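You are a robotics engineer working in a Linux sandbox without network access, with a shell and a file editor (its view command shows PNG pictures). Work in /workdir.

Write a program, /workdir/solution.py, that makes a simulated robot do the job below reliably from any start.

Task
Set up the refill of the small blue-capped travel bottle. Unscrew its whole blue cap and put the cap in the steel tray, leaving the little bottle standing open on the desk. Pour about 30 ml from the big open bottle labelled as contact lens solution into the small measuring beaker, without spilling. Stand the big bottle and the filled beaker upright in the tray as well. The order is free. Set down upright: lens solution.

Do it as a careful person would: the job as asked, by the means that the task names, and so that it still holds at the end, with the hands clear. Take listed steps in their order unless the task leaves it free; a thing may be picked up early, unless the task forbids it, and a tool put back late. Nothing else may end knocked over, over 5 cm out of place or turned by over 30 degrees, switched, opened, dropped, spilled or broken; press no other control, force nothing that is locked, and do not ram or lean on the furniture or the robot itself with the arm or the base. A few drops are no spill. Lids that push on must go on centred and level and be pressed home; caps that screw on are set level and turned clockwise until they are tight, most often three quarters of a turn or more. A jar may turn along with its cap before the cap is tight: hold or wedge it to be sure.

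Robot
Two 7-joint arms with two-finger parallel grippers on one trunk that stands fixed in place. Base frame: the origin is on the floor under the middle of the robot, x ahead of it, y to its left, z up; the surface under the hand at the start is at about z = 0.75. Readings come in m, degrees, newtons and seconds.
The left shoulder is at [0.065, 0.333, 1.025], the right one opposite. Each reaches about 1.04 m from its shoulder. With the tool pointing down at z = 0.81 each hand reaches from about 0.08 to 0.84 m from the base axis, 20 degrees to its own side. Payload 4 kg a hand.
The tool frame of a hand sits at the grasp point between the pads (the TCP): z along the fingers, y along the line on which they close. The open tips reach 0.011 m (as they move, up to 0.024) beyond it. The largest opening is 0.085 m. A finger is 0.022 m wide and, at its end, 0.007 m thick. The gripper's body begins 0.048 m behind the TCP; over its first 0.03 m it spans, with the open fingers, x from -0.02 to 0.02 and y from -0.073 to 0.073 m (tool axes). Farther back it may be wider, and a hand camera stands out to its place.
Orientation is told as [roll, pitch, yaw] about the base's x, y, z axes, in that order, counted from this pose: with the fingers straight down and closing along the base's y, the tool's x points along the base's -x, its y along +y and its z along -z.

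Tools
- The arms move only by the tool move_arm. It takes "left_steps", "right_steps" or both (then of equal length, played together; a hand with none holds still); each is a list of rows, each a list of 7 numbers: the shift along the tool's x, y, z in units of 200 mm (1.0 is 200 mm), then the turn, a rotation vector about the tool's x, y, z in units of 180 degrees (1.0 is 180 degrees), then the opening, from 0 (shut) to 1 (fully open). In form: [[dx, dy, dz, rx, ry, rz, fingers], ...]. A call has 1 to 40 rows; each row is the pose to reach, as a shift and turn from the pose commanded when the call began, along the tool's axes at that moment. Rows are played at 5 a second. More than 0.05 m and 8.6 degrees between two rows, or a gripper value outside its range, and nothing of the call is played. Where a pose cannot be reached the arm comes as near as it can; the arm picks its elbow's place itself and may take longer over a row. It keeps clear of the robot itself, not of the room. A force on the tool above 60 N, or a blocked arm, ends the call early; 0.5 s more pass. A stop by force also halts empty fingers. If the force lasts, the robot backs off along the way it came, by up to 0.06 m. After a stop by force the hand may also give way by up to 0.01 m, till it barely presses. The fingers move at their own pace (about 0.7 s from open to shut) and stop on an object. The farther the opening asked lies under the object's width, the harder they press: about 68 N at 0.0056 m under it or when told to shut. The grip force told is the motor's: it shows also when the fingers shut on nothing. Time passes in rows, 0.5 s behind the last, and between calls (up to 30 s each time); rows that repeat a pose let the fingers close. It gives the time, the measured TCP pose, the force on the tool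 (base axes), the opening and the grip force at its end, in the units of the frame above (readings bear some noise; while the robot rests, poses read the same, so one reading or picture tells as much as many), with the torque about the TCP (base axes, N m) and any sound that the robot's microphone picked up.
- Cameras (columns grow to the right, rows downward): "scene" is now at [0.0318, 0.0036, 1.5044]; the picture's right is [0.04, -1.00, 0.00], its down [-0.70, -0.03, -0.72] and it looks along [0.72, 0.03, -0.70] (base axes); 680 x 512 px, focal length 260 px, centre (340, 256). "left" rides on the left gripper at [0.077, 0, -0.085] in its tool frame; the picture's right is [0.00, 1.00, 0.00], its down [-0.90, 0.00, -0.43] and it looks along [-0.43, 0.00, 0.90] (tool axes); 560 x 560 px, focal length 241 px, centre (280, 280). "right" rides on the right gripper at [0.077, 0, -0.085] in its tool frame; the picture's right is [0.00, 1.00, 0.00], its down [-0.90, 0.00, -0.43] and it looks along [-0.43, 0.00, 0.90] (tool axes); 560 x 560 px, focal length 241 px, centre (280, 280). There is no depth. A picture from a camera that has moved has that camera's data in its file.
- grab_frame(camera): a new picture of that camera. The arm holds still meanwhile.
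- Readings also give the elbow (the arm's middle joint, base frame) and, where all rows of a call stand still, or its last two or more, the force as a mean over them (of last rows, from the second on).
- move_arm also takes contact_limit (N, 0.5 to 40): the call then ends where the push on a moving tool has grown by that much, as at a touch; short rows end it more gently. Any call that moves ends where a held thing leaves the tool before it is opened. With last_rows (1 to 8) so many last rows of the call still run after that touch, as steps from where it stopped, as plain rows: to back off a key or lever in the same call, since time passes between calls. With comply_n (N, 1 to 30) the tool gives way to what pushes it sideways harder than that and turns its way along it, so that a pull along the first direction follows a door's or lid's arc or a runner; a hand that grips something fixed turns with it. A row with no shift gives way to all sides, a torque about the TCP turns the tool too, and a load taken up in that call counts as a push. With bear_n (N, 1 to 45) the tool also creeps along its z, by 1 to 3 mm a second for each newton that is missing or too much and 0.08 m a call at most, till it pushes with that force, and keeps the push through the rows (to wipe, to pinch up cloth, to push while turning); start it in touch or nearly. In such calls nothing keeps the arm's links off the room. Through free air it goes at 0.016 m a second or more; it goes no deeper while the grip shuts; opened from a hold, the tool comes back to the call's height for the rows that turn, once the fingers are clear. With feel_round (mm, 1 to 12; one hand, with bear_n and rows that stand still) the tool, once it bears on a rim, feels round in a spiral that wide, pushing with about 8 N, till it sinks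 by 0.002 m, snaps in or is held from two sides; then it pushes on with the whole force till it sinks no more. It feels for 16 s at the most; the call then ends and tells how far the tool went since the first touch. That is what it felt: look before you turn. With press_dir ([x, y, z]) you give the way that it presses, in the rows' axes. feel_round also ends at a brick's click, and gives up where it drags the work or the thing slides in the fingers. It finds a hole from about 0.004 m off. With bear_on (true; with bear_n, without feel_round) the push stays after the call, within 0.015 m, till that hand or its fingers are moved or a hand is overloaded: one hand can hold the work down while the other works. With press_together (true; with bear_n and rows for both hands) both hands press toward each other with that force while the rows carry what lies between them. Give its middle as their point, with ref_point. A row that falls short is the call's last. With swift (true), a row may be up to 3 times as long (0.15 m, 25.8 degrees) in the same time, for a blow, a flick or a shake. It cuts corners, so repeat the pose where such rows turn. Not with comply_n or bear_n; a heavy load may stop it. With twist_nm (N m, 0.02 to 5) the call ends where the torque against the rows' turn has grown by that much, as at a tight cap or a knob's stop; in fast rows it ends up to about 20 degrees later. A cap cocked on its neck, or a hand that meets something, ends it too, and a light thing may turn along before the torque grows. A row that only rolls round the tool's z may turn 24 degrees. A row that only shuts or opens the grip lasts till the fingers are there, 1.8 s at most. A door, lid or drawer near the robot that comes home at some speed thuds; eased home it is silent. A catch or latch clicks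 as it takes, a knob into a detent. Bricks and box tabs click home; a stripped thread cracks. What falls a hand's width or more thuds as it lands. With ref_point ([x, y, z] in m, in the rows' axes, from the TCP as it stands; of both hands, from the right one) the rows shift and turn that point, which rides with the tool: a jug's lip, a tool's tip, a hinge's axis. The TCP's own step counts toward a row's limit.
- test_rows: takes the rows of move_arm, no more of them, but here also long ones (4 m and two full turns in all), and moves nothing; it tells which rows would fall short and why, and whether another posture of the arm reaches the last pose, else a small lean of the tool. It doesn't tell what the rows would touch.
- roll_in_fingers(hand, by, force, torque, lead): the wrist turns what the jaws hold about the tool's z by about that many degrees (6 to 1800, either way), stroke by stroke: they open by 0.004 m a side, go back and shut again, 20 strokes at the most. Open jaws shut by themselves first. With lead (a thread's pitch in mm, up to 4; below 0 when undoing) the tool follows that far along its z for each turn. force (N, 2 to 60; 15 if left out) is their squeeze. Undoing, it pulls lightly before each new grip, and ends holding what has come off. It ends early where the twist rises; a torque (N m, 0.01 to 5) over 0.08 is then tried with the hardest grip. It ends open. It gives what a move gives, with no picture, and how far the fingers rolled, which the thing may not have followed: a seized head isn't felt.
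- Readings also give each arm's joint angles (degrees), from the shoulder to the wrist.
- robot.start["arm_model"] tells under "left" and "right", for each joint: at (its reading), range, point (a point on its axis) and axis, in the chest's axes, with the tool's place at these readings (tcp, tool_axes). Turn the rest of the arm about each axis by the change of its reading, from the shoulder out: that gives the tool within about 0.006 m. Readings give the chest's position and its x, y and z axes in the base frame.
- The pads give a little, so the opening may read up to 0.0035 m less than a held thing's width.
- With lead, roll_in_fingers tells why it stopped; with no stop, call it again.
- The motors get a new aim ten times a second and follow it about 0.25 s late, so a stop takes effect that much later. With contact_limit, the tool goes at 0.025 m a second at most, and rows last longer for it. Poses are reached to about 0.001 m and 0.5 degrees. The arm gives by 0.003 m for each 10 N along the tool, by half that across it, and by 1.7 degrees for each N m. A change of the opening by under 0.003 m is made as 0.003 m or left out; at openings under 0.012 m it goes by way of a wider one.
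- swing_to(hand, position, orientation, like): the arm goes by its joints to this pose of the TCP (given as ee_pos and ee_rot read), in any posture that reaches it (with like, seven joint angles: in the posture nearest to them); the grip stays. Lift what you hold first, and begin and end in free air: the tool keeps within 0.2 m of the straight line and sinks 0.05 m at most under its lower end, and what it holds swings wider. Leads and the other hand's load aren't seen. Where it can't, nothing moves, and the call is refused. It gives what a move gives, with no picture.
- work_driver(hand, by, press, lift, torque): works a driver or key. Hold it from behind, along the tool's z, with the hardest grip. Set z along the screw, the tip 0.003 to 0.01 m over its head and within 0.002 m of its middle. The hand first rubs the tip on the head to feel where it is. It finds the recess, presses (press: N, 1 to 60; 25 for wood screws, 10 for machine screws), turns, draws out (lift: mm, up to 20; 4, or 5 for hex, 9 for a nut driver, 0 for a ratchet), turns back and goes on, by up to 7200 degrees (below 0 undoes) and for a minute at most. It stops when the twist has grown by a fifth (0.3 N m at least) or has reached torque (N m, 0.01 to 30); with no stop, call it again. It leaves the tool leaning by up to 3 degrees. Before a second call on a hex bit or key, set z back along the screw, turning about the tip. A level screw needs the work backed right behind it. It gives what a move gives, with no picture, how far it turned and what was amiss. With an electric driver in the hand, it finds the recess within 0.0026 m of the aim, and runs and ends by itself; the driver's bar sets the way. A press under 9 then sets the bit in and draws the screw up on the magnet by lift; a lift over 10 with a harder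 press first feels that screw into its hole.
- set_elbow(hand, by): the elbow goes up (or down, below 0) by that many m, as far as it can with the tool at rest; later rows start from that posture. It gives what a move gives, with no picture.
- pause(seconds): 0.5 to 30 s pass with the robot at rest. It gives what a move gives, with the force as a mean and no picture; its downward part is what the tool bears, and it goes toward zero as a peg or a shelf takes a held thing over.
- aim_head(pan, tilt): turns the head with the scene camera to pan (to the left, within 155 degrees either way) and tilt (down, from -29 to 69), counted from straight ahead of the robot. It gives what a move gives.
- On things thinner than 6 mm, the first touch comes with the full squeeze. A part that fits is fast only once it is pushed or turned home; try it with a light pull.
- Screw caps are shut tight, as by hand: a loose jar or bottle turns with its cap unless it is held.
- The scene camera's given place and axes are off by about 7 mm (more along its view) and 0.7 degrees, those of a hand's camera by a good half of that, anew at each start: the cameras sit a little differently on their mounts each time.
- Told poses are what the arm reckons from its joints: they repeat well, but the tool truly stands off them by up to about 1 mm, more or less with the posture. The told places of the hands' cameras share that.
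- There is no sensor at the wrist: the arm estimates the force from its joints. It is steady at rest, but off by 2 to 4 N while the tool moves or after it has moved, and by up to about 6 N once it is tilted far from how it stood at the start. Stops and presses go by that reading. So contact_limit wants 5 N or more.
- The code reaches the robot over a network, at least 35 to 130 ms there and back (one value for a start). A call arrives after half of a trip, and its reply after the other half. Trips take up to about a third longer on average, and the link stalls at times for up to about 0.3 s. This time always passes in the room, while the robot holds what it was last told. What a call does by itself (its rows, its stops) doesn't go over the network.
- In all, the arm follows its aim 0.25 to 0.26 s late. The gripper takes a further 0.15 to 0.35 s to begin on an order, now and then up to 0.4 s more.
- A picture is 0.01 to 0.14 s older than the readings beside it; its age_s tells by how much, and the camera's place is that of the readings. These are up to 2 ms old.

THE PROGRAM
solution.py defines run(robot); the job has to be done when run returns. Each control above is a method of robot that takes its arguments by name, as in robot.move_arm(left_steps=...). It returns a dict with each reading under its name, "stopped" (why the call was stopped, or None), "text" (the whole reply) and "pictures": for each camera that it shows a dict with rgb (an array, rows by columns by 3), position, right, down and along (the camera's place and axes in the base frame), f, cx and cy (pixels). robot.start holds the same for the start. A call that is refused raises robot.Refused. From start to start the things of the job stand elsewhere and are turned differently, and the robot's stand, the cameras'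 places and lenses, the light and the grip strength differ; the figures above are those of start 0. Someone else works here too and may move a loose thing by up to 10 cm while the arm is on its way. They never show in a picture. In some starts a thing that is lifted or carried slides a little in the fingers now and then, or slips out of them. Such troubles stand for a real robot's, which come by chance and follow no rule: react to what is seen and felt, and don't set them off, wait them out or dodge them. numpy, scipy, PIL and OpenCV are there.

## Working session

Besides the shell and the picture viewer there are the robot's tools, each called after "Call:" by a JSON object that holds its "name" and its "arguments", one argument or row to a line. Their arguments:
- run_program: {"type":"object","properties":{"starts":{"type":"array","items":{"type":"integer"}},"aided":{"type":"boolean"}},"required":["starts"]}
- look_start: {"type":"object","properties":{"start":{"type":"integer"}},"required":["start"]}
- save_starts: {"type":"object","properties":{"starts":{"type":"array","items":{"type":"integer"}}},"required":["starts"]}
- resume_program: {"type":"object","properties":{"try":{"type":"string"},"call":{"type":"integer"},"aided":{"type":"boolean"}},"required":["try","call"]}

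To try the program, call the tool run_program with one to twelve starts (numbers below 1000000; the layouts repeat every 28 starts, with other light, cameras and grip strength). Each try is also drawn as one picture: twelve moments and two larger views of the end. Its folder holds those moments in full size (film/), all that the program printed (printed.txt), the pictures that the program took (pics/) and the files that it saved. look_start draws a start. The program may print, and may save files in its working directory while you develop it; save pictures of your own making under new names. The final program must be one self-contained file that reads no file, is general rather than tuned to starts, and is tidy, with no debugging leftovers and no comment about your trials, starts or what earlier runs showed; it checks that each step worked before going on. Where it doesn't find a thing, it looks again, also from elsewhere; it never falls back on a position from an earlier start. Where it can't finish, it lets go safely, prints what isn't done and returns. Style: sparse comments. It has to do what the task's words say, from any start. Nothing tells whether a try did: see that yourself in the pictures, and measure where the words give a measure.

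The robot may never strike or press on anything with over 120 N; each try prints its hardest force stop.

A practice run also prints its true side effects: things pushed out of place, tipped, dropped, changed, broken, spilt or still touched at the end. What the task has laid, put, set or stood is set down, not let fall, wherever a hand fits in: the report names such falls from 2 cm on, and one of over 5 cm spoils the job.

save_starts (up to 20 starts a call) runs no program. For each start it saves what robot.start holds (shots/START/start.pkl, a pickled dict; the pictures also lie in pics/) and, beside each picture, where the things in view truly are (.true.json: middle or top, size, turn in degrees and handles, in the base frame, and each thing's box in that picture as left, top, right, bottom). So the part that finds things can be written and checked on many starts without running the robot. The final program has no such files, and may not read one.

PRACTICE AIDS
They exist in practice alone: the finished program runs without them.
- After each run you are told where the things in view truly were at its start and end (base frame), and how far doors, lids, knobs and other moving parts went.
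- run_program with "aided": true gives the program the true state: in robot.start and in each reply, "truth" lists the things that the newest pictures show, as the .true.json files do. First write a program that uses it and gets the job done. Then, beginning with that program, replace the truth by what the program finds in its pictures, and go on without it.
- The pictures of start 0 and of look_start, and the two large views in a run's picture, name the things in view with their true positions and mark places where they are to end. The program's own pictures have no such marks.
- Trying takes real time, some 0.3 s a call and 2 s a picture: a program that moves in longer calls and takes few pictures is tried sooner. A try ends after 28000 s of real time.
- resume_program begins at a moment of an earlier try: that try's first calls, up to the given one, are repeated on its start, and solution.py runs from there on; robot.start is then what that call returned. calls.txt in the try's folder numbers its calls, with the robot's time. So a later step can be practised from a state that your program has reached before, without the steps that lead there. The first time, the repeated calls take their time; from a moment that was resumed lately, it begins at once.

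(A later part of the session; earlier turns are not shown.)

```bash
cd /workdir; cat src/b_see.py
```

```text
PALE, COLOUR = ((0.0, 0.3, 0.7),), ((0.6, 0.0, 0.0), (0.0, 0.6, 0.0), (0.0, 0.0, 0.6))


def section(z, a, b, n, power=2.0):
    """Points round a level superellipse."""
    c, s = a * np.cos(np.arange(n) * 2 * np.pi / n), b * np.sin(np.arange(n) * 2 * np.pi / n)
    scale = (np.abs(c / a) ** power + np.abs(s / b) ** power) ** (-1 / power)
    return np.column_stack([c * scale, s * scale, np.full(n, z)])


def loop(points):
    """A short wire through each point of a closed line."""
    tangents = np.roll(points, -1, 0) - np.roll(points, 1, 0)
    return np.stack([points - tangents * 0.05, points + tangents * 0.05], 1)


def line(start, end, n):
    points = np.linspace(start, end, n + 1, axis=-2)
    return np.stack([points[..., :-1, :], points[..., 1:, :]], -2)


def pad_wires(half):
    one = np.concatenate([line((0.0095, half + 0.0005, 0.0093), (0.0095, half + 0.005, 0.0093), 4),
                          line((0.007, half, 0.0103), (-0.006, half, 0.0103), 6),
                          line((-0.0105, half, 0.005), (-0.0105, half, -0.022), 10),
                          line((0.0105, half + 0.0067, 0.006), (0.0105, half + 0.0067, -0.001), 3)])
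    return np.concatenate([one, one * [1, -1, 1]])


def climb(score, start, steps, reach=2, rounds=3):
    """The best place near start and its score: a grid of so many steps each way, then finer ones."""
    best = np.array(start, float)
    for k in range(rounds):
        spans = [np.arange(-n, n + 1) * step / 2 ** k if step else [0.0]
                 for step, n in zip(steps, np.broadcast_to(1 if k else reach, len(steps)))]
        tried = best + np.array(list(itertools.product(*spans)))
        values = np.concatenate([score(tried[at:at + 4000]) for at in range(0, len(tried), 4000)])
        best = tried[values.argmax()]
    return best, float(values.max())


class View:
    """A picture, its camera, and maps of its edges, bright lines and tints. What balls hide is blanked."""

    def __init__(self, picture, position, balls=()):
        self.rgb, self.position, self.maps = picture["rgb"].astype(np.float32), position, {}
        self.axes = np.column_stack([picture["right"], picture["down"], picture["along"]])
        self.f, self.centre = picture["f"], np.float32([picture["cx"], picture["cy"]]) - 0.5
        self.free = self.past(balls)

    def past(self, balls):
        """One where the camera looks past all the balls, else nought."""
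        height, width = self.rgb.shape[:2]
        pixels = np.dstack(np.meshgrid(np.arange(1.5, width, 4), np.arange(1.5, height, 4)))
        rays = np.dstack([(pixels - self.centre) / self.f, np.ones(pixels.shape[:2])]) @ self.axes.T
        rays /= np.linalg.norm(rays, axis=2, keepdims=True)
        free = np.ones(rays.shape[:2], np.float32)
        for *centre, radius in balls:
            away = centre - self.position
            if away @ away > 1.5 * radius ** 2:
                free[rays @ away > np.sqrt(away @ away - radius ** 2)] = 0
        return cv2.resize(free, (width, height))

    def pixels(self, local):
        return self.centre + np.float32(self.f) * local[..., :2] / np.maximum(local[..., 2:], np.float32(0.01))

    def sample(self, image, points):
        """Values of a map at a table of points in the base frame."""
        return cv2.remap(image, self.pixels(np.float32((points - self.position) @ self.axes)), None, cv2.INTER_LINEAR)

    def map(self, make, *arguments):
        if (make, arguments) not in self.maps:
            self.maps[make, arguments] = make(self, *arguments)
        return self.maps[make, arguments]

    def edges(self, blur, mixes):
        """How strongly and which way the picture steps at each pixel, as a doubled angle."""
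        tensor = 0
        for mix in mixes:
            grey = cv2.GaussianBlur(self.rgb @ np.float32(mix), (0, 0), 0.6)
            gx, gy = cv2.Scharr(grey, -1, 1, 0) / 32, cv2.Scharr(grey, -1, 0, 1) / 32
            tensor = tensor + np.dstack([gx * gx - gy * gy, 2 * gx * gy, gx * gx + gy * gy])
        tensor = cv2.GaussianBlur(tensor, (0, 0), blur)
        contrast = (tensor[..., 2] + cv2.GaussianBlur(tensor[..., 2], (0, 0), 2 * blur + 1)) / 2 + 6
        return tensor * np.float32([1, 1, 0]) * (self.free / contrast)[..., None]

    def ridges(self, blur):
        """Like edges, for thin bright lines."""
        grey = cv2.GaussianBlur(self.rgb @ np.float32(PALE[0]), (0, 0), blur)
        xx, yy, xy = (cv2.Sobel(grey, -1, *order) * (-blur ** 2 / 4) for order in ((2, 0), (0, 2), (1, 1)))
        contrast = np.sqrt(cv2.GaussianBlur(xx * xx + yy * yy + 2 * xy * xy, (0, 0), 3 * blur)) + 3
        return np.dstack([(xx - yy) / 2, xy, (xx + yy) / 2]) * (self.free / contrast)[..., None]

    def tint(self):
        """Blue against red: low on wood, about nought on glass and steel, high on the cap."""
        red, green, blue = np.moveaxis(np.log(cv2.GaussianBlur(self.rgb, (0, 0), 0.7) + 4), -1, 0)
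        return 0.6 * blue + 0.4 * green - red

    def spots(self):
        """One on small things that are not wood, else nought; wide glare doesn't count."""
        tint = self.map(View.tint)
        ground = cv2.morphologyEx(cv2.medianBlur(tint, 5), cv2.MORPH_OPEN, np.ones((27, 27), np.uint8))
        return np.float32((tint > -0.55) & (tint > cv2.blur(ground, (9, 9)) + 0.2))


class Sight:
    """Compares a view with a model at many poses; each method gives one mean for each pose."""

    def __init__(self, view, feet, axes, blur):
        self.view, self.blur = view, blur
        self.turns = np.float32(np.swapaxes(axes, -1, -2) @ view.axes)
        self.shifts = np.float32((feet - view.position) @ view.axes)[:, None]
        self.eye = -(self.turns @ np.swapaxes(self.shifts, 1, 2))[..., 0]

    def within(self, origin, axes):
        """The same for a model that has this origin and these axes in the poses."""
        moved = copy.copy(self)
        moved.shifts, moved.turns = self.shifts + np.float32([origin]) @ self.turns, np.float32(axes.T) @ self.turns
        moved.eye = np.float32((self.eye - origin) @ axes)
        return moved

    def pixels(self, points):
        return self.view.pixels(np.float32(points) @ self.turns + self.shifts)

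    def along(self, image, wires):
        first, last = self.pixels(wires[..., 0, :]), self.pixels(wires[..., 1, :])
        dx, dy = np.moveaxis(last - first, -1, 0)
        a, b, c = np.moveaxis(cv2.remap(image, (first + last) / 2, None, cv2.INTER_LINEAR), -1, 0)
        return (c + (a * (dy * dy - dx * dx) - 2 * b * dx * dy) / (dx * dx + dy * dy + 1e-9)).mean(-1)

    def edge(self, wires, mixes=PALE):
        return self.along(self.view.map(View.edges, self.blur, mixes), wires)

    def ridge(self, wires, thickness=0.0):
        width = thickness * self.view.f / np.linalg.norm(self.eye[len(self.eye) // 2] - wires.mean((0, 1)))
        return self.along(self.view.map(View.ridges, round(2 * max(self.blur + 0.2, 0.45 * width)) / 2), wires)

    def tints(self, points):
        pixels = self.pixels(points)
        return [cv2.remap(image, pixels, None, cv2.INTER_LINEAR) for image in (self.view.map(View.tint), self.view.free)]

    def tint(self, points, low, high):
        """The share of the points that lie on a tint above the ramp from low to high."""
        tint, free = self.tints(points)
        return (np.clip((tint - low) / (high - low), 0, 1) * free + (1 - free) / 2).mean(-1)

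    def paler(self, inner, outer):
        """The share of the inner points that are nearer to grey than their outer ones, less that of the others."""
        (inside, free), (outside, also_free) = self.tints(inner), self.tints(outer)
        return (np.clip((outside - inside) * outside / (0.17 * outside ** 2 + 0.008), -1, 1) * free * also_free).mean(-1)

    def bluer(self, inner, outer):
        """The share of the outer points that the inner ones outdo in blue, if these are blue at all."""
        (inside, free), (outside, also_free) = self.tints(inner), self.tints(outer)
        inside = inside.mean(-1, keepdims=True)
        share = (np.clip((inside - outside) / 0.25, 0, 1) * also_free + (1 - also_free) / 2).mean(-1)
        return share * np.clip((inside[:, 0] + 0.05) / 0.5, 0, 1) * free.mean(-1)

    def sides(self, lower, upper, n):
        """The two lines that bound, from here, the wall between two sections."""
        across = (self.eye[:, :1] * upper[:, 1] - self.eye[:, 1:2] * upper[:, 0]) / \
            ((self.eye[:, :2] ** 2).sum(1, keepdims=True) - self.eye[:, :2] @ upper[:, :2].T + 1e-9)
        return np.concatenate([line(lower[k], upper[k], n) for k in (across.argmin(1), across.argmax(1))], 1)

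    def half(self, points, side):
        """The half of a section that bounds a bottom (1) or a top (-1) from here."""
        middle = (self.eye[:, :2] @ points[:, :2].T * side * np.sign(self.eye[:, 2:] - points[0, 2])).argmax(1)
        return loop(points)[(middle[:, None] + np.arange(-len(points) // 4, len(points) // 4 + 1)) % len(points)]

    def halo(self, z, radius, n=10):
        """Points on a circle round the axis that faces the camera."""
        toward = self.eye - UP * z
        across = np.cross(toward, UP) + 1e-6
        basis = np.stack([across, np.cross(toward, across)], 1)
        return section(0, radius, radius, n)[:, :2] @ (basis / np.linalg.norm(basis, axis=2, keepdims=True)) + UP * z


def flask(z, n=32):
    return section(z, 0.0407, 0.0215, n, 3.6)


def circle(z, radius, n=24):
    return section(z, radius, radius, n)


def neck_match(s):
    rings = ((0.5, flask(0.17), 0.0018), (0.3, circle(0.192, 0.0141), 0.0022), (0.2, circle(0.185, 0.0128), 0.0018))
    return sum(weight * s.ridge(loop(ring), thickness) for weight, ring, thickness in rings)


def bottle_match(s):
    return 0.6 * neck_match(s) + 0.3 * s.edge(s.sides(flask(0.01), flask(0.16), 7)) + 0.1 * s.edge(s.half(flask(0.003, 16), 1))


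def rim_match(s):
    return s.ridge(loop(circle(0.0623, 0.0245, 32)))


def beaker_match(s):
    outline = s.edge(s.sides(circle(0.004, 0.021), circle(0.056, 0.0247), 4)) + s.edge(loop(circle(0.001, 0.0203, 16)))
    return 0.5 * rim_match(s) + 0.25 * outline + 0.3 * (s.tint(s.halo(0.031, 0.012, 6), -0.7, -0.3) - 1)


def blue_match(s, bottom):
    lower, upper = circle(bottom, 0.0115), circle(bottom + 0.0255, 0.0115)
    outline = np.concatenate([s.sides(lower, upper, 5), s.half(lower, 1), s.half(upper, -1)], 1)
    inside, outside = s.halo(bottom + 0.013, 0.006, 6), s.halo(bottom + 0.013, 0.024)
    return 0.5 * s.edge(outline, COLOUR) + 0.6 * s.bluer(inside, outside)


def lid_match(s):
    return blue_match(s, 0.064)


def glass_match(s, neck):
    """The body of the little bottle, and its neck if that is bare."""
    def outline(more):
        foot, shoulder, collar, mouth = (circle(z, radius + more, 16) for z, radius in (
            (0.001 - more, 0.0137), (0.056, 0.0137), (0.066, 0.0097), (0.08 + more, 0.0097)))
        parts = [s.sides(foot, shoulder, 7), s.half(foot, 1)[:, 1:-1]]
        return np.concatenate(parts + ([s.sides(collar, mouth, 4), s.half(mouth, -1)[:, 2:-2]] if neck else []), 1)

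    return 0.6 * s.edge(outline(0.0)) + 0.5 * s.paler(outline(-0.002)[:, :, 0], outline(0.003)[:, :, 0])


def travel_match(s):
    return lid_match(s) * (0.6 + 0.4 * glass_match(s, False))


def tray_match(s):
    inside, rim, outside = (section(0.017, *np.add(TRAY_HALVES, more), 48, 14.0) for more in (-0.008, 0, 0.01))
    return 0.6 * s.edge(loop(rim), COLOUR) + 0.6 * (s.tint(inside, -0.7, -0.1) - s.tint(outside, -0.7, -0.1))


MATCHES = {"bottle": bottle_match, "beaker": beaker_match, "travel": travel_match,
           "vial": lambda s: glass_match(s, True), "cap": lambda s: blue_match(s, 0.0)}
HELD_MATCHES = {"bottle": neck_match, "beaker": beaker_match, "travel": lid_match}


def match_for(kind, lying):
    model = Thing(kind, np.zeros(3), 0.0, lying)
    return lambda s: MATCHES[kind](s.within(model.bottom, model.axes))


def scores(view, match, poses, blur):
    """Scores for poses (x, y, z, yaw)."""
    return match(Sight(view, poses[:, :3], Rotation.from_rotvec(np.radians(poses[:, 3:]) * UP).as_matrix(), blur))


def settle(view, match, pose, height, shifts, spins, reach):
    """Fits a model to a close view, by steps of these shifts and of these turns about its top.

    Returns how far the top went, the model's axes and the score.
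    """
    foot, axes = pose
    shifts, spins = np.array(shifts), np.radians(np.reshape(spins, (-1, 3)))

    def place(amounts):
        turned = Rotation.from_rotvec(amounts[:, len(shifts):] @ spins).as_matrix() @ axes
        return foot + amounts[:, :len(shifts)] @ shifts + (axes[:, 2] - turned[:, :, 2]) * height, turned

    best, steps = np.zeros(len(reach)), np.ones(len(reach))
    best, _ = climb(lambda amounts: match(Sight(view, *place(amounts), 1.6)), best, steps, reach, 1)
    best, score = climb(lambda amounts: match(Sight(view, *place(amounts), 0.8)), best, steps / 2, 2, 3)
    return best[:len(shifts)] @ shifts, place(best[None])[1][0], score


def wood_at(views, points):
    """Where any of the views shows bare wood."""
    return np.any([(view.sample(view.map(View.tint), points) < -0.55) & (view.sample(view.free, points) > 0.9)
                   for view in views], 0)


def search(views, match, grid, yaws, wanted, play):
    """Finds the wanted cell on which the views agree best, each with some play; gives each one's pose and score."""
    step = grid[1, 0, 0] - grid[0, 0, 0]
    disc = cv2.getStructuringElement(cv2.MORPH_ELLIPSE, (2 * round(play / step) + 1,) * 2)
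    cells = cv2.dilate(np.uint8(wanted), disc) > 0
    if not cells.any():
        return np.zeros((len(views), 4)), np.zeros(len(views))
    maps = np.full((len(yaws), len(views), *cells.shape), -1, np.float32)
    for (i, yaw), (j, view) in itertools.product(enumerate(yaws), enumerate(views)):
        poses = np.column_stack([grid[cells], np.full(cells.sum(), yaw)])
        maps[i, j][cells] = np.concatenate([scores(view, match, part, 0.8)
                                            for part in np.array_split(poses, len(poses) // 4000 + 1)])
    agreed = np.array([np.mean([cv2.dilate(one, disc) for one in by_view], 0) for by_view in maps])
    i, row, column = np.unravel_index(np.where(wanted, agreed, -9).argmax(), agreed.shape)
    close = np.linalg.norm(grid - grid[row, column], axis=2) <= play + step
    steps = (step / 2, step / 2, 0, np.ptp(yaws) / len(yaws) / 3)
    found = [climb(lambda poses: scores(view, match, poses, 0.6), (*grid[close][one[close].argmax()], yaws[i]), steps)
             for view, one in zip(views, maps[i])]
    return [np.array(part) for part in zip(*found)]


def blend(poses, weights):
    """The weighted mean of poses (x, y, z, yaw) whose yaws lie close."""
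    return np.average(poses, 0, np.clip(weights, 0.01, None) ** 2)


CAMERAS = ("left", "right", "scene")
# For each thing: the height of a part that is not wood coloured, and the least scores from afar and from close by.
LOOKS = {"bottle": (0.02, 0.52, 0.5), "beaker": (0.03, 0.57, 0.5), "travel": (0.077, 0.68, 0.62),
         "vial": (0.03, 0.62, 0.6), "cap": (0.013, 0.7, 0.6)}
# The heights of the beaker's millilitre marks.
MARKS = {0: 0.0017, 20: 0.017, 40: 0.0309, 60: 0.0438}


class Scene:
    """What the cameras have shown of the desk."""

    def __init__(self, robot, hands):
        self.robot, self.hands = robot, {hand.name: hand for hand in hands}
        self.mounts, self.head_shift = dict.fromkeys(self.hands, HAND_CAMERA), None
        self.kinds, self.things, self.tray = ["bottle", "beaker", "travel"], {}, None
        self.seen, self.doubted = set(), set()
        x, y = np.meshgrid(np.arange(0.28, 1.22, 0.004), np.arange(-0.72, 0.68, 0.004), indexing="ij")
        self.grid, self.desk = np.dstack([x, y, np.full(x.shape, DESK)]), (x < 1.05) & (y > -0.5)
        self.walls = self.relief = Relief(self.grid, np.where(self.desk, (x > 0.4) * 0.215, np.inf))

    def view(self, camera, masked=True):
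        picture = self.robot.grab_frame(camera=camera)["pictures"][camera]
        if camera in self.hands:
            p, R = self.hands[camera].pose
            position = p + R @ self.mounts[camera]
        else:
            position = np.array(picture["position"]) + (0 if self.head_shift is None else self.head_shift)
        return View(picture, position, [ball for hand in self.hands.values() for ball in hand.balls()] * masked)

    def calibrate(self, hand):
        """Finds where a hand's camera truly sits from the look of the open fingers."""
        view, (p, R), pads = self.view(hand.name, masked=False), hand.pose, pad_wires(hand.gap / 2)
        shift = np.zeros(3)
        for blur, step, reach, rounds in ((1.5, 0.002, 8, 1), (0.6, 0.0006, 3, 4)):
            shift, _ = climb(lambda shifts: Sight(view, p - shifts @ R.T, R, blur).edge(pads, COLOUR),
                             shift, [step] * 3, reach, rounds)
        self.mounts[hand.name] = self.mounts[hand.name] + shift

    def over_tray(self, points, margin=0.0):
        return beyond_rim(self.tray, points[..., 0], points[..., 1]) < margin

    def floor_at(self, points):
        return np.where(self.over_tray(points), TRAY_FLOOR, DESK)

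    def around(self, place, radius):
        return np.linalg.norm(self.grid[..., :2] - place[:2], axis=2) < radius

    def find_tray(self, views):
        """The first time, the head's view (the last one) is also shifted to agree with those of the hands."""
        bare = cv2.erode(np.uint8(~wood_at(views, self.grid)), np.ones((21, 21), np.uint8)) > 0
        wanted = bare & self.desk & self.around(vec(0.55, 0.0), 0.4) & (self.grid[..., 0] > 0.37)
        poses, marks = search(views, tray_match, self.grid, np.arange(0, 180, 7.5), wanted, 0.02)
        note("tray", len(marks), poses, marks)
        if marks.mean() < 0.55:
            return None
        pose = blend(poses, np.append(marks[:-1], marks[-1] * (self.head_shift is not None)))
        if self.head_shift is None:
            self.head_shift = (pose - poses[-1])[:3]
            views[-1].position = views[-1].position + self.head_shift
        return pose[:2], pose[3] % 180

    def tray_has_moved(self):
        view, (middle, yaw) = self.view("scene"), self.tray
        (_, here), (pose, best) = (climb(lambda poses: scores(view, tray_match, poses, 1.0), (*middle, DESK, yaw),
                                         (0.006, 0.006, 0, 6), reach) for reach in (1, (20, 20, 0, 3)))
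        note("  tray check", here, best)
        if best > here + 0.15:
            self.tray = pose[:2], pose[3] % 180
        return best > here + 0.15

    def places_for(self, kind, views, grid, lying):
        """The cells in which a thing may be: near where it was if it lies or is faint, else off the bare wood."""
        if lying or kind == "vial":
            wanted = self.around(self.things[kind].foot, 0.2)
        else:
            wanted = cv2.dilate(np.uint8(~wood_at(views, grid + UP * LOOKS[kind][0])), None) > 0
        for other in self.seen.intersection(self.kinds[:self.kinds.index(kind)]):
            for x, y, radius, _ in self.things[other].cylinders():
                wanted &= ~self.around(vec(x, y), radius + 0.008)
        return wanted & self.desk

    def find(self, kind, views, reach=None, fallen=False):
        """Looks for a thing within reach of where it was, or else widely, there also lying if it may have fallen."""
        grid, known, found = np.dstack([self.grid[..., :2], self.floor_at(self.grid)]), self.things.get(kind), []
        for lying in [known.lying] if reach else [False] + [True] * bool(fallen and known and kind in FALLEN):
            wanted = self.around(known.foot, reach) if reach else self.places_for(kind, views, grid, lying)
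            yaws = np.arange(0, 360, 15.0) if lying else np.arange(0, 180, 20.0) if kind == "bottle" else [0.0]
            poses, marks = search(views, match_for(kind, lying), grid, yaws, wanted, 0.01)
            pose = blend(poses, marks)
            found.append((marks.mean(), np.sort(marks)[-2:], Thing(kind, pose[:3], pose[3], lying)))
            note("find", kind, reach, lying, pose, marks, np.sort(marks)[-2:].mean())
        _, best_two, thing = max(found, key=lambda one: one[0])
        least = LOOKS[kind][1]
        if best_two.mean() < least and not (reach and best_two[-1] > least + 0.05):
            return False
        if not known or np.abs(thing.foot - known.foot).max() > 0.005 or thing.lying or known.lying or \
                kind == "bottle" and abs(wrap(thing.yaw - known.yaw, 180)) > 10:
            self.things[kind] = thing
        return True

    def survey(self, views):
        """Finds the tray and the things of the job from afar. The bare vial is too faint for a wide search."""
        self.tray, self.seen = self.find_tray(views), set()
        for kind in self.kinds if self.tray else []:
            if kind in self.things and self.find(kind, views, 0.008) or kind != "vial" and self.find(kind, views):
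                self.seen.add(kind)
        self.seen -= self.doubted.intersection(FALLEN)

    def hunt(self, views):
        """Looks for what is missing in closer views."""
        self.tray = self.tray or self.find_tray(views)
        for kind in self.missing() if self.tray else []:
            if self.find(kind, views, fallen=True):
                self.seen.add(kind)
                self.doubted.discard(kind)

    def stands(self, kind):
        return kind in self.seen and not self.things[kind].lying

    def missing(self):
        return [kind for kind in self.kinds if kind not in self.seen]

    def map_room(self, views):
        """The wood ends at the walls; what two views show on it, and none denies, lies about."""
        wood, x, y = wood_at(views, self.grid), self.grid[:, 0, 0], self.grid[0, :, 1]
        back = x[wood[:, np.abs(y) < 0.35].mean(1) > 0.3].max(initial=0.9)
        right = y[wood[(x > 0.6) & (x < back - 0.05)].mean(0) > 0.3].min(initial=-0.4)
        self.desk = (x[:, None] < back - 0.02) & (y > right)
        balls = [ball + [0, 0, 0, 0.008] for kind in self.seen for ball in self.things[kind].balls()]
        seen = [view.free * view.past(balls) for view in views]
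        heights, column = np.zeros(wood.shape), ~self.over_tray(self.grid, 0.02) & (x[:, None] > self.tray[0][0] - 0.06)
        for height in np.arange(0.012, 0.1, 0.01):
            points = self.grid + UP * height
            sees = np.array([view.sample(mask, points) > 0.9 for view, mask in zip(views, seen)])
            shows = np.array([cv2.dilate(view.sample(view.map(View.spots), points), None) > 0.5 for view in views])
            column &= (sees.sum(0) >= 2) & (shows | ~sees).all(0)
            heights[column] = height
        self.walls, self.relief = (Relief(self.grid, np.where(self.desk, h, np.inf)) for h in (0.0, heights))
        self.heights = heights  # note(

    def look(self, kind, camera):
        """Whether a thing still stands about where it was, by a close view or else by the other cameras."""
        thing = self.things[kind]
        spins = [UP * 4] * (kind == "bottle" or thing.lying)
        shift, axes, score = settle(self.view(camera), match_for(kind, thing.lying), (thing.foot, turn(UP, thing.yaw)),
                                    0.0, np.eye(3)[:2] * 0.002, spins, [8, 8] + [3] * len(spins))
        note("  look", kind, shift, score)
        if score < LOOKS[kind][2]:
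            self.doubted.add(kind)
            return self.find(kind, [self.view(other) for other in CAMERAS if other != camera], 0.008)
        self.things[kind] = Thing(kind, thing.foot + shift, bearing(axes[:, 0]), thing.lying)
        self.doubted.discard(kind)
        return True

    def see_hold(self, hand, view):
        """Notes how far off its place a held thing sits; False if that can't be seen."""
        hold, (p, R) = hand.hold, hand.pose
        if hold.thing.kind not in HELD_MATCHES:
            return False
        axes, closing = R @ hold.axes, R[:, 1]
        shifts = np.array([axes[:, 2], np.cross(closing, axes[:, 2]), closing / 2]) * 0.002
        fits = []
        for offset, reach in ((hold.offset, [2, 2, 1, 1]), (hold.axes[:, 2] * -0.02, [13, 3, 0, 3])):
            shift, _, score = settle(view, HELD_MATCHES[hold.thing.kind], (p + R @ (hold.foot + offset), axes),
                                     hold.thing.height, shifts, [closing * 3], reach)
            fits.append((score - 0.1 * len(fits), offset + shift @ R))
        score, offset = max(fits, key=lambda fit: fit[0])
        note("  hold", hold.thing.kind, offset * 1000, fits[0][0], fits[1][0])
        if score > 0.38:
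            hold.offset = offset
        return score > 0.38

    def centre_cap(self, camera, foot, axes):
        """The foot of the held travel bottle, as the camera over its cap sees it."""
        shift, _, score = settle(self.view(camera, masked=False), lid_match, (foot, axes), 0.0,
                                 axes.T[:2] * 0.002, [], [4, 4])
        note("  cap seen", shift @ axes * 1000, score)
        if score < 0.45:
            raise Trouble("the cap is not under the hand")
        return foot + shift

    def gauge(self, view):
        """The millilitres in the beaker, from the highest level edge on its far wall. Notes where it stands."""
        beaker = self.things["beaker"]
        shift, _, score = settle(view, rim_match, (beaker.foot, np.eye(3)), 0.0, np.eye(3) * 0.0015, [], [7, 7, 2])
        if score < 0.55:
            self.doubted.add("beaker")
            raise Trouble("the beaker is not under the bottle")
        foot = beaker.foot + shift
        beaker.foot = vec(*foot[:2], beaker.foot[2])
        heights = np.arange(-0.004, 0.046, 0.0004)
        angles = np.radians(bearing(foot - view.position) + np.linspace(-50, 50, 41))
        radii = 0.0202 + 0.071 * heights[:, None]
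        wall = foot + np.dstack([radii * np.cos(angles), radii * np.sin(angles), heights[:, None] + 0 * angles])
        wall = np.log(view.sample(cv2.GaussianBlur(view.rgb, (0, 0), 0.6), wall) + 10)
        steps = np.percentile(np.linalg.norm(ndimage.gaussian_filter(wall, (2, 2, 0), (1, 0, 0)), axis=2), 40, axis=1)
        edges = (steps > 0.015) & (steps == ndimage.maximum_filter1d(steps, 9))
        note("  gauge", shift * 1000, score, heights[edges] * 1000, steps[edges] * 5)
        return float(np.interp(heights[edges].max(initial=0.0), list(MARKS.values()), list(MARKS)))
```

```bash
cd /workdir; cat src/c_plan.py
```

```text
# How each thing is gripped: height of the grip, how far short of its axis, opening on the way in, width.
GRIPS = {
    "neck": (0.206, 0.0, 0.06, 0.027),
    "body": (0.145, 0.008, FULL_GAP, 0.043),
    "beaker": (0.049, 0.002, 0.076, 0.049),
    "travel": (0.036, 0.008, 0.06, 0.028),
    "cap": (0.026, 0.0, 0.05, 0.025),
}
LIFT = 0.046
CAP_GRIP, STROKE, PITCH = 0.087, 60, 0.003
MOUTH, MOUTH_RADIUS = 0.212, 0.011


def grip_pose(grip, thing, az, dip):
    """For a thing that lies, dip is what it will be once the thing stands."""
    height, short = GRIPS[grip][:2]
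    if thing.lying:
        return thing.foot + heading(thing.yaw) * (height - thing.height / 2) + UP * 0.028, aim(az, 90 + dip)
    return thing.foot + UP * height - heading(az) * short, aim(az, dip)


def gripped(grip, thing, az):
    """The thing as the fingers turn it: they square up all but a neck."""
    return thing if grip == "neck" else Thing(thing.kind, thing.foot, az, thing.lying)


def carried(pose, foot, goal, spin):
    """The tool pose after the thing that it holds has gone from foot to goal and turned by spin."""
    return goal + spin @ (pose[0] - foot), spin @ pose[1]


def cheapest(routes):
    return min(filter(None, routes), key=lambda route: route.cost, default=None)


def unscrewing_poses(foot, axes):
    top = foot - axes[:, 2] * CAP_GRIP
    first, last = axes @ turn(UP, STROKE / 2), axes @ turn(UP, -STROKE / 2)
    return [raised(backed((top, first), 0.1)), backed((top, first), 0.1), (top, first), (top, last), backed((top, last), 0.06)]


class Planner:
    def __init__(self, robot):
        self.robot, self.readings = robot, dict(robot.start)
        self.left, self.right = (Hand(robot, self.readings, name) for name in ("left", "right"))
        self.scene = Scene(robot, (self.left, self.right))
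        self.things = self.scene.things

    def other(self, hand):
        return self.right if hand is self.left else self.left

    def room(self, hand, without=(), other=None):
        cylinders = [c for kind, thing in self.things.items() if kind not in without for c in thing.cylinders()]
        return Room(self.scene.relief, self.scene.tray, cylinders, self.other(hand).balls() if other is None else other)

    def tray_spot(self, ahead, left):
        middle, yaw = self.scene.tray
        return vec(*middle, TRAY_FLOOR) + heading(yaw - 90) * ahead + heading(yaw) * left

    def in_tray(self, kind):
        return self.scene.stands(kind) and all(self.scene.over_tray(vec(x, y), -0.008 - radius)
                                               for x, y, radius, _ in self.things[kind].cylinders())

    def approach(self, grip, kind, az, dip):
        grasp = grip_pose(grip, self.things[kind], az, dip)
        return [raised(backed(grasp, 0.12)), backed(grasp, 0.12), backed(grasp, 0.06), grasp]

    def approach_legs(self, hand, grip, kind):
        opening = GRIPS[grip][2]
        return [(self.room(hand), opening, False)] * 2 + [(self.room(hand, [kind]), opening, False)] * 2

    def transfer(self, hand, grip, kind, options):
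        """The best way to put a thing elsewhere, of options (az, dip, the thing as it is to be, cost)."""
        routes = []
        for (az, dip), group in itertools.groupby(options, lambda option: option[:2]):
            inward, thing = self.approach(grip, kind, az, dip), gripped(grip, self.things[kind], az)
            grasp = inward[-1]
            load = in_tool(thing.balls(), grasp)
            for _, _, goal, cost in group:
                down = carried(grasp, thing.bottom, goal.bottom, goal.axes @ thing.axes.T)
                for lift in (LIFT, 0.08, 0.11):
                    poses = inward + [backed(grasp, up=lift), backed(down, up=lift - goal.foot[2] + thing.foot[2]), down,
                                      backed(down, 0.07), raised(backed(down, 0.07))]
                    routes.append(Route(poses, cost + (lift - LIFT) * 30, load, grip=grip, kind=kind, az=az, dip=dip,
                                        goal=goal))
        opening, width = GRIPS[grip][2:]
        room = self.room(hand, [kind])
        legs = self.approach_legs(hand, grip, kind) + [(room, width, True)] * 3 + [(room, opening, False)] * 2
        return hand.choose(routes, legs, self.room(hand))

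    def bottle_is_staged(self):
        return self.in_tray("bottle") and abs(wrap(self.things["bottle"].yaw - 90, 180)) < 20

    def plan_bottle(self):
        """By the neck into the tray, with its narrow side to the left hand if that can be done in one go."""
        bottle, goals, plans = self.things["bottle"], [], []
        for off, half in itertools.product((0, -12, 12), (-180, 0, 180)):
            spin = wrap(self.scene.tray[1] + off - bottle.yaw, 180) + half
            goals.append((-0.062, 0.025, spin, abs(off) / 20))
        if not self.in_tray("bottle"):
            goals += [(left, 0.0, spin, 3.5 + left * 8) for left in (-0.062, 0.0, 0.062) for spin in range(-90, 91, 30)]
        goals = [(Thing("bottle", self.tray_spot(ahead, left), bottle.yaw + spin), cost + abs(spin) / 150)
                 for left, ahead, spin, cost in goals if abs(spin) < 150]
        for hand in (self.right, self.left):
            radial = bearing(bottle.foot - hand.chain.shoulder)
            options = [(radial + off, dip, goal, cost + abs(off) / 80 + (90 - dip) / 120)
                       for off in range(-60, 61, 15) for dip in (15, 28, 42, 58, 75, 90) for goal, cost in goals]
            plans.append(self.transfer(hand, "neck", "bottle", options))
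        return cheapest(plans)

    def plan_move(self, kind, grip, spots, dips, best_dip):
        """A round thing from where it stands to one of the spots, each given with a cost."""
        plans = []
        for hand in (self.left, self.right):
            radial = bearing(self.things[kind].foot - hand.chain.shoulder)
            options = [(radial + off, dip, Thing(kind, spot, radial + off + spin),
                        cost + abs(off) / 80 + abs(dip - best_dip) / 60 + abs(spin) / 150)
                       for off in range(-60, 61, 12) for dip in dips for spot, cost in spots for spin in range(-90, 91, 30)]
            plans.append(self.transfer(hand, grip, kind, options))
        return cheapest(plans)

    def plan_beaker(self):
        return self.plan_move("beaker", "beaker", [(self.tray_spot(-0.02, 0.075), 0.0)], (22, 32, 43, 55, 70, 85), 55)

    def plan_raising(self, kind, spots):
        """Stands a fallen thing up on one of the spots, or for want of a way lays it nearer, its top to the robot."""
        thing, plans, grip = self.things[kind], [], "beaker" if kind == "beaker" else "travel"
        for hand in (self.left, self.right):
            radial = bearing(thing.foot - hand.chain.shoulder)
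            stood = [(Thing(kind, spot, bearing(spot - hand.chain.shoulder) + off), cost + abs(off) / 80)
                     for spot, cost in spots for off in range(-60, 61, 20)]
            laid = [(Thing(kind, spot, radial + 180 + off, True), cost + 6 + abs(off) / 60)
                    for spot, cost in self.desk_spots(thing.foot - heading(radial) * 0.06) for off in range(-90, 91, 30)]
            options = [(thing.yaw + skew, dip, goal, cost + abs(skew) / 15 + abs(dip) / 90)
                       for skew in (0, -22, 22, -42, 42) for dip in (-45, -20, 22, 32, 45)
                       for goal, cost in laid + stood * (dip > 0)]
            plans.append(self.transfer(hand, grip, kind, options))
        return cheapest(plans)

    def desk_spots(self, near):
        """Places on the desk round a point, and behind the tray, each with a cost."""
        spots = [near] + [near + heading(az) * 0.07 for az in range(0, 360, 90)]
        spots += [self.tray_spot(0.22, left) for left in (0.0, 0.12)]
        return [(vec(*spot[:2], DESK), 10 * np.linalg.norm(spot - near)) for spot in spots
                if not self.scene.over_tray(spot, 0.06) and spot[0] > self.scene.tray[0][0]]

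    def plan_cap(self):
        """The left hand brings the travel bottle to where the right hand can turn its cap."""
        travel = self.things["travel"]
        stations = []
        for ahead, left, up, az, lean in itertools.product((0.0, 0.08, 0.16), (-0.04, 0.04, 0.1, 0.18),
                                                           (0.008, 0.042, 0.09), (-80, -55, -30), (0, 20, 35)):
            if up < 0.02 and (ahead or lean or left > 0.05):
                continue
            foot, spin = self.tray_spot(ahead, left) + UP * up, turn(heading(az + 90), lean)
            stations.append(Route(unscrewing_poses(foot, spin @ aim(az, 90)), ahead * 5 + up * 15 + lean / 20, foot=foot, az=az, lean=lean, spin=spin))
        room = self.room(self.right, ["travel"], other=[])
        stations = self.right.rank(stations, [(room, 0.045, False)] * 5)
        best = {}
        for station in stations:
            best.setdefault((tuple(station.foot), station.az, station.lean), station)
        radial, routes = bearing(travel.foot - self.left.chain.shoulder), []
        for az, dip in itertools.product(radial + np.arange(-48, 49, 12), (19, 24)):
            inward = self.approach("travel", "travel", az, dip)
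            grasp = inward[-1]
            for station, lift in itertools.product(best.values(), (LIFT, 0.08)):
                level = carried(grasp, travel.foot, station.foot, turn(UP, station.az - az))
                there = carried(grasp, travel.foot, station.foot, station.spin @ turn(UP, station.az - az))
                poses = inward + [backed(grasp, up=lift), raised(level, grasp[0][2] + lift), there]
                routes.append(Route(poses, station.cost + abs(az - radial) / 80 + abs(dip - 21) / 8 + (lift - LIFT) * 30,
                                    in_tool(travel.balls(), grasp), grip="travel", kind="travel", az=az, dip=dip,
                                    station=station))
        legs = self.approach_legs(self.left, "travel", "travel") + [(self.room(self.left, ["travel"]), 0.028, True)] * 3
        return self.left.choose(routes, legs, self.room(self.left))

    def pouring_pose(self, grasp, toward, spin, tilt):
        """The tool pose that holds the bottle, turned by spin and tilted, with its lip just over the beaker."""
        bottle, beaker = self.things["bottle"], self.things["beaker"]
        axes = turn(heading(toward + 90), tilt) @ turn(UP, spin)
        lip = axes @ UP * MOUTH + turn(heading(toward + 90), tilt) @ heading(toward) * MOUTH_RADIUS
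        lowest = 0.045 * np.sin(np.radians(tilt)) - DESK
        height = max(beaker.foot[2] + 0.062 + 0.016, lip[2] + lowest + 2 * DESK + 0.04)
        foot = vec(*beaker.foot[:2], height) - heading(toward) * 0.008 - lip
        return carried(grasp, bottle.foot, foot, axes)

    def plan_pour(self):
        if not (self.bottle_is_staged() and self.in_tray("beaker")):
            return None
        bottle, beaker, routes = self.things["bottle"], self.things["beaker"], []
        for az in (wrap(bottle.yaw + 90, 180) - 90, wrap(bottle.yaw + 90, 180) + 90):
            for dip in (6, 14, 22):
                inward = self.approach("body", "bottle", az, dip)
                grasp = inward[-1]
                for toward, sideways in itertools.product(range(-180, 180, 12), (-70, -58, -45, 45, 58, 70)):
                    spin = wrap(toward + sideways - az)
                    if abs(spin) > 60:
                        continue
                    beside = beaker.foot - heading(toward) * 0.13
                    upright = carried(grasp, bottle.foot, beside, turn(UP, spin))
                    for lift in (0.04, 0.085):
                        poses = inward + [backed(grasp, up=lift), backed(upright, up=lift)]
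                        poses += [self.pouring_pose(grasp, toward, spin, tilt) for tilt in (45, 65, 80, 92, 112)]
                        routes.append(Route(poses, abs(abs(sideways) - 58) / 20 + abs(spin) / 90 + abs(dip - 12) / 12 + (lift - 0.04) * 30,
                                            in_tool(bottle.balls(), grasp), grip="body", kind="bottle", az=az, dip=dip,
                                            toward=toward, spin=spin, sideways=sideways))
        legs = self.approach_legs(self.left, "body", "bottle") + [(self.room(self.left, ["bottle"]), 0.043, True)] * 4
        legs += [(self.room(self.left, ["bottle", "beaker"]), 0.043, True)] * 3
        return self.left.choose(routes, legs, self.room(self.left))

    def cap_spots(self):
        """Places in the tray that leave room for the big bottle and the beaker, each with a cost."""
        return [(self.tray_spot(ahead, left), cost) for ahead, left, cost in (
            (-0.043, -0.05, 0.0), (-0.043, -0.09, 0.1), (-0.043, -0.01, 0.3), (0.043, 0.05, 0.2), (0.043, 0.09, 0.2),
            (0.0, 0.015, 1.0), (0.04, -0.09, 4.0), (-0.04, 0.09, 4.0))]

    def plan_loose_cap(self):
        return self.plan_move("cap", "cap", self.cap_spots(), (55, 70, 90), 90)

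    def plan_homecoming(self, home):
        if "vial" not in self.scene.seen:
            return None
        if self.things["vial"].lying:
            return self.plan_raising("vial", [(home, 0.0)] + [(spot, cost + 2) for spot, cost in self.desk_spots(home)[1:]])
        return self.plan_move("vial", "travel", [(home, 0.0)], (22, 32, 45), 32)

    def plan_cap_down(self):
        """From where the right hand holds the cap to a free spot of the tray, or for want of one to the desk."""
        now, routes = self.right.pose, []
        spots = self.cap_spots() + [(self.tray_spot(ahead, left) - UP * (TRAY_FLOOR - DESK), 15.0)
                                    for ahead, left in ((0.0, -0.19), (0.14, -0.1))]
        leans = [(0, 0), (12, 90), (12, 135), (22, 90), (22, 135)]
        for (goal, cost), az, (lean, about), lift in itertools.product(spots, range(-180, 180, 20), leans, (0.0, 0.1, 0.17)):
            down = goal + UP * 0.022, turn(heading(about), -lean) @ aim(az, 90)
            height = now[0][2] + lift
            poses = [now, raised(now, height), raised(down, height), down, raised(down)]
            routes.append(Route(poses, cost + lean / 8 + lift * 10, self.right.hold.balls, goal=goal))
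        room = self.room(self.right, ["cap"])
        return self.right.choose(routes, [(room, 0.025, True)] * 4 + [(room, 0.04, False)])
```

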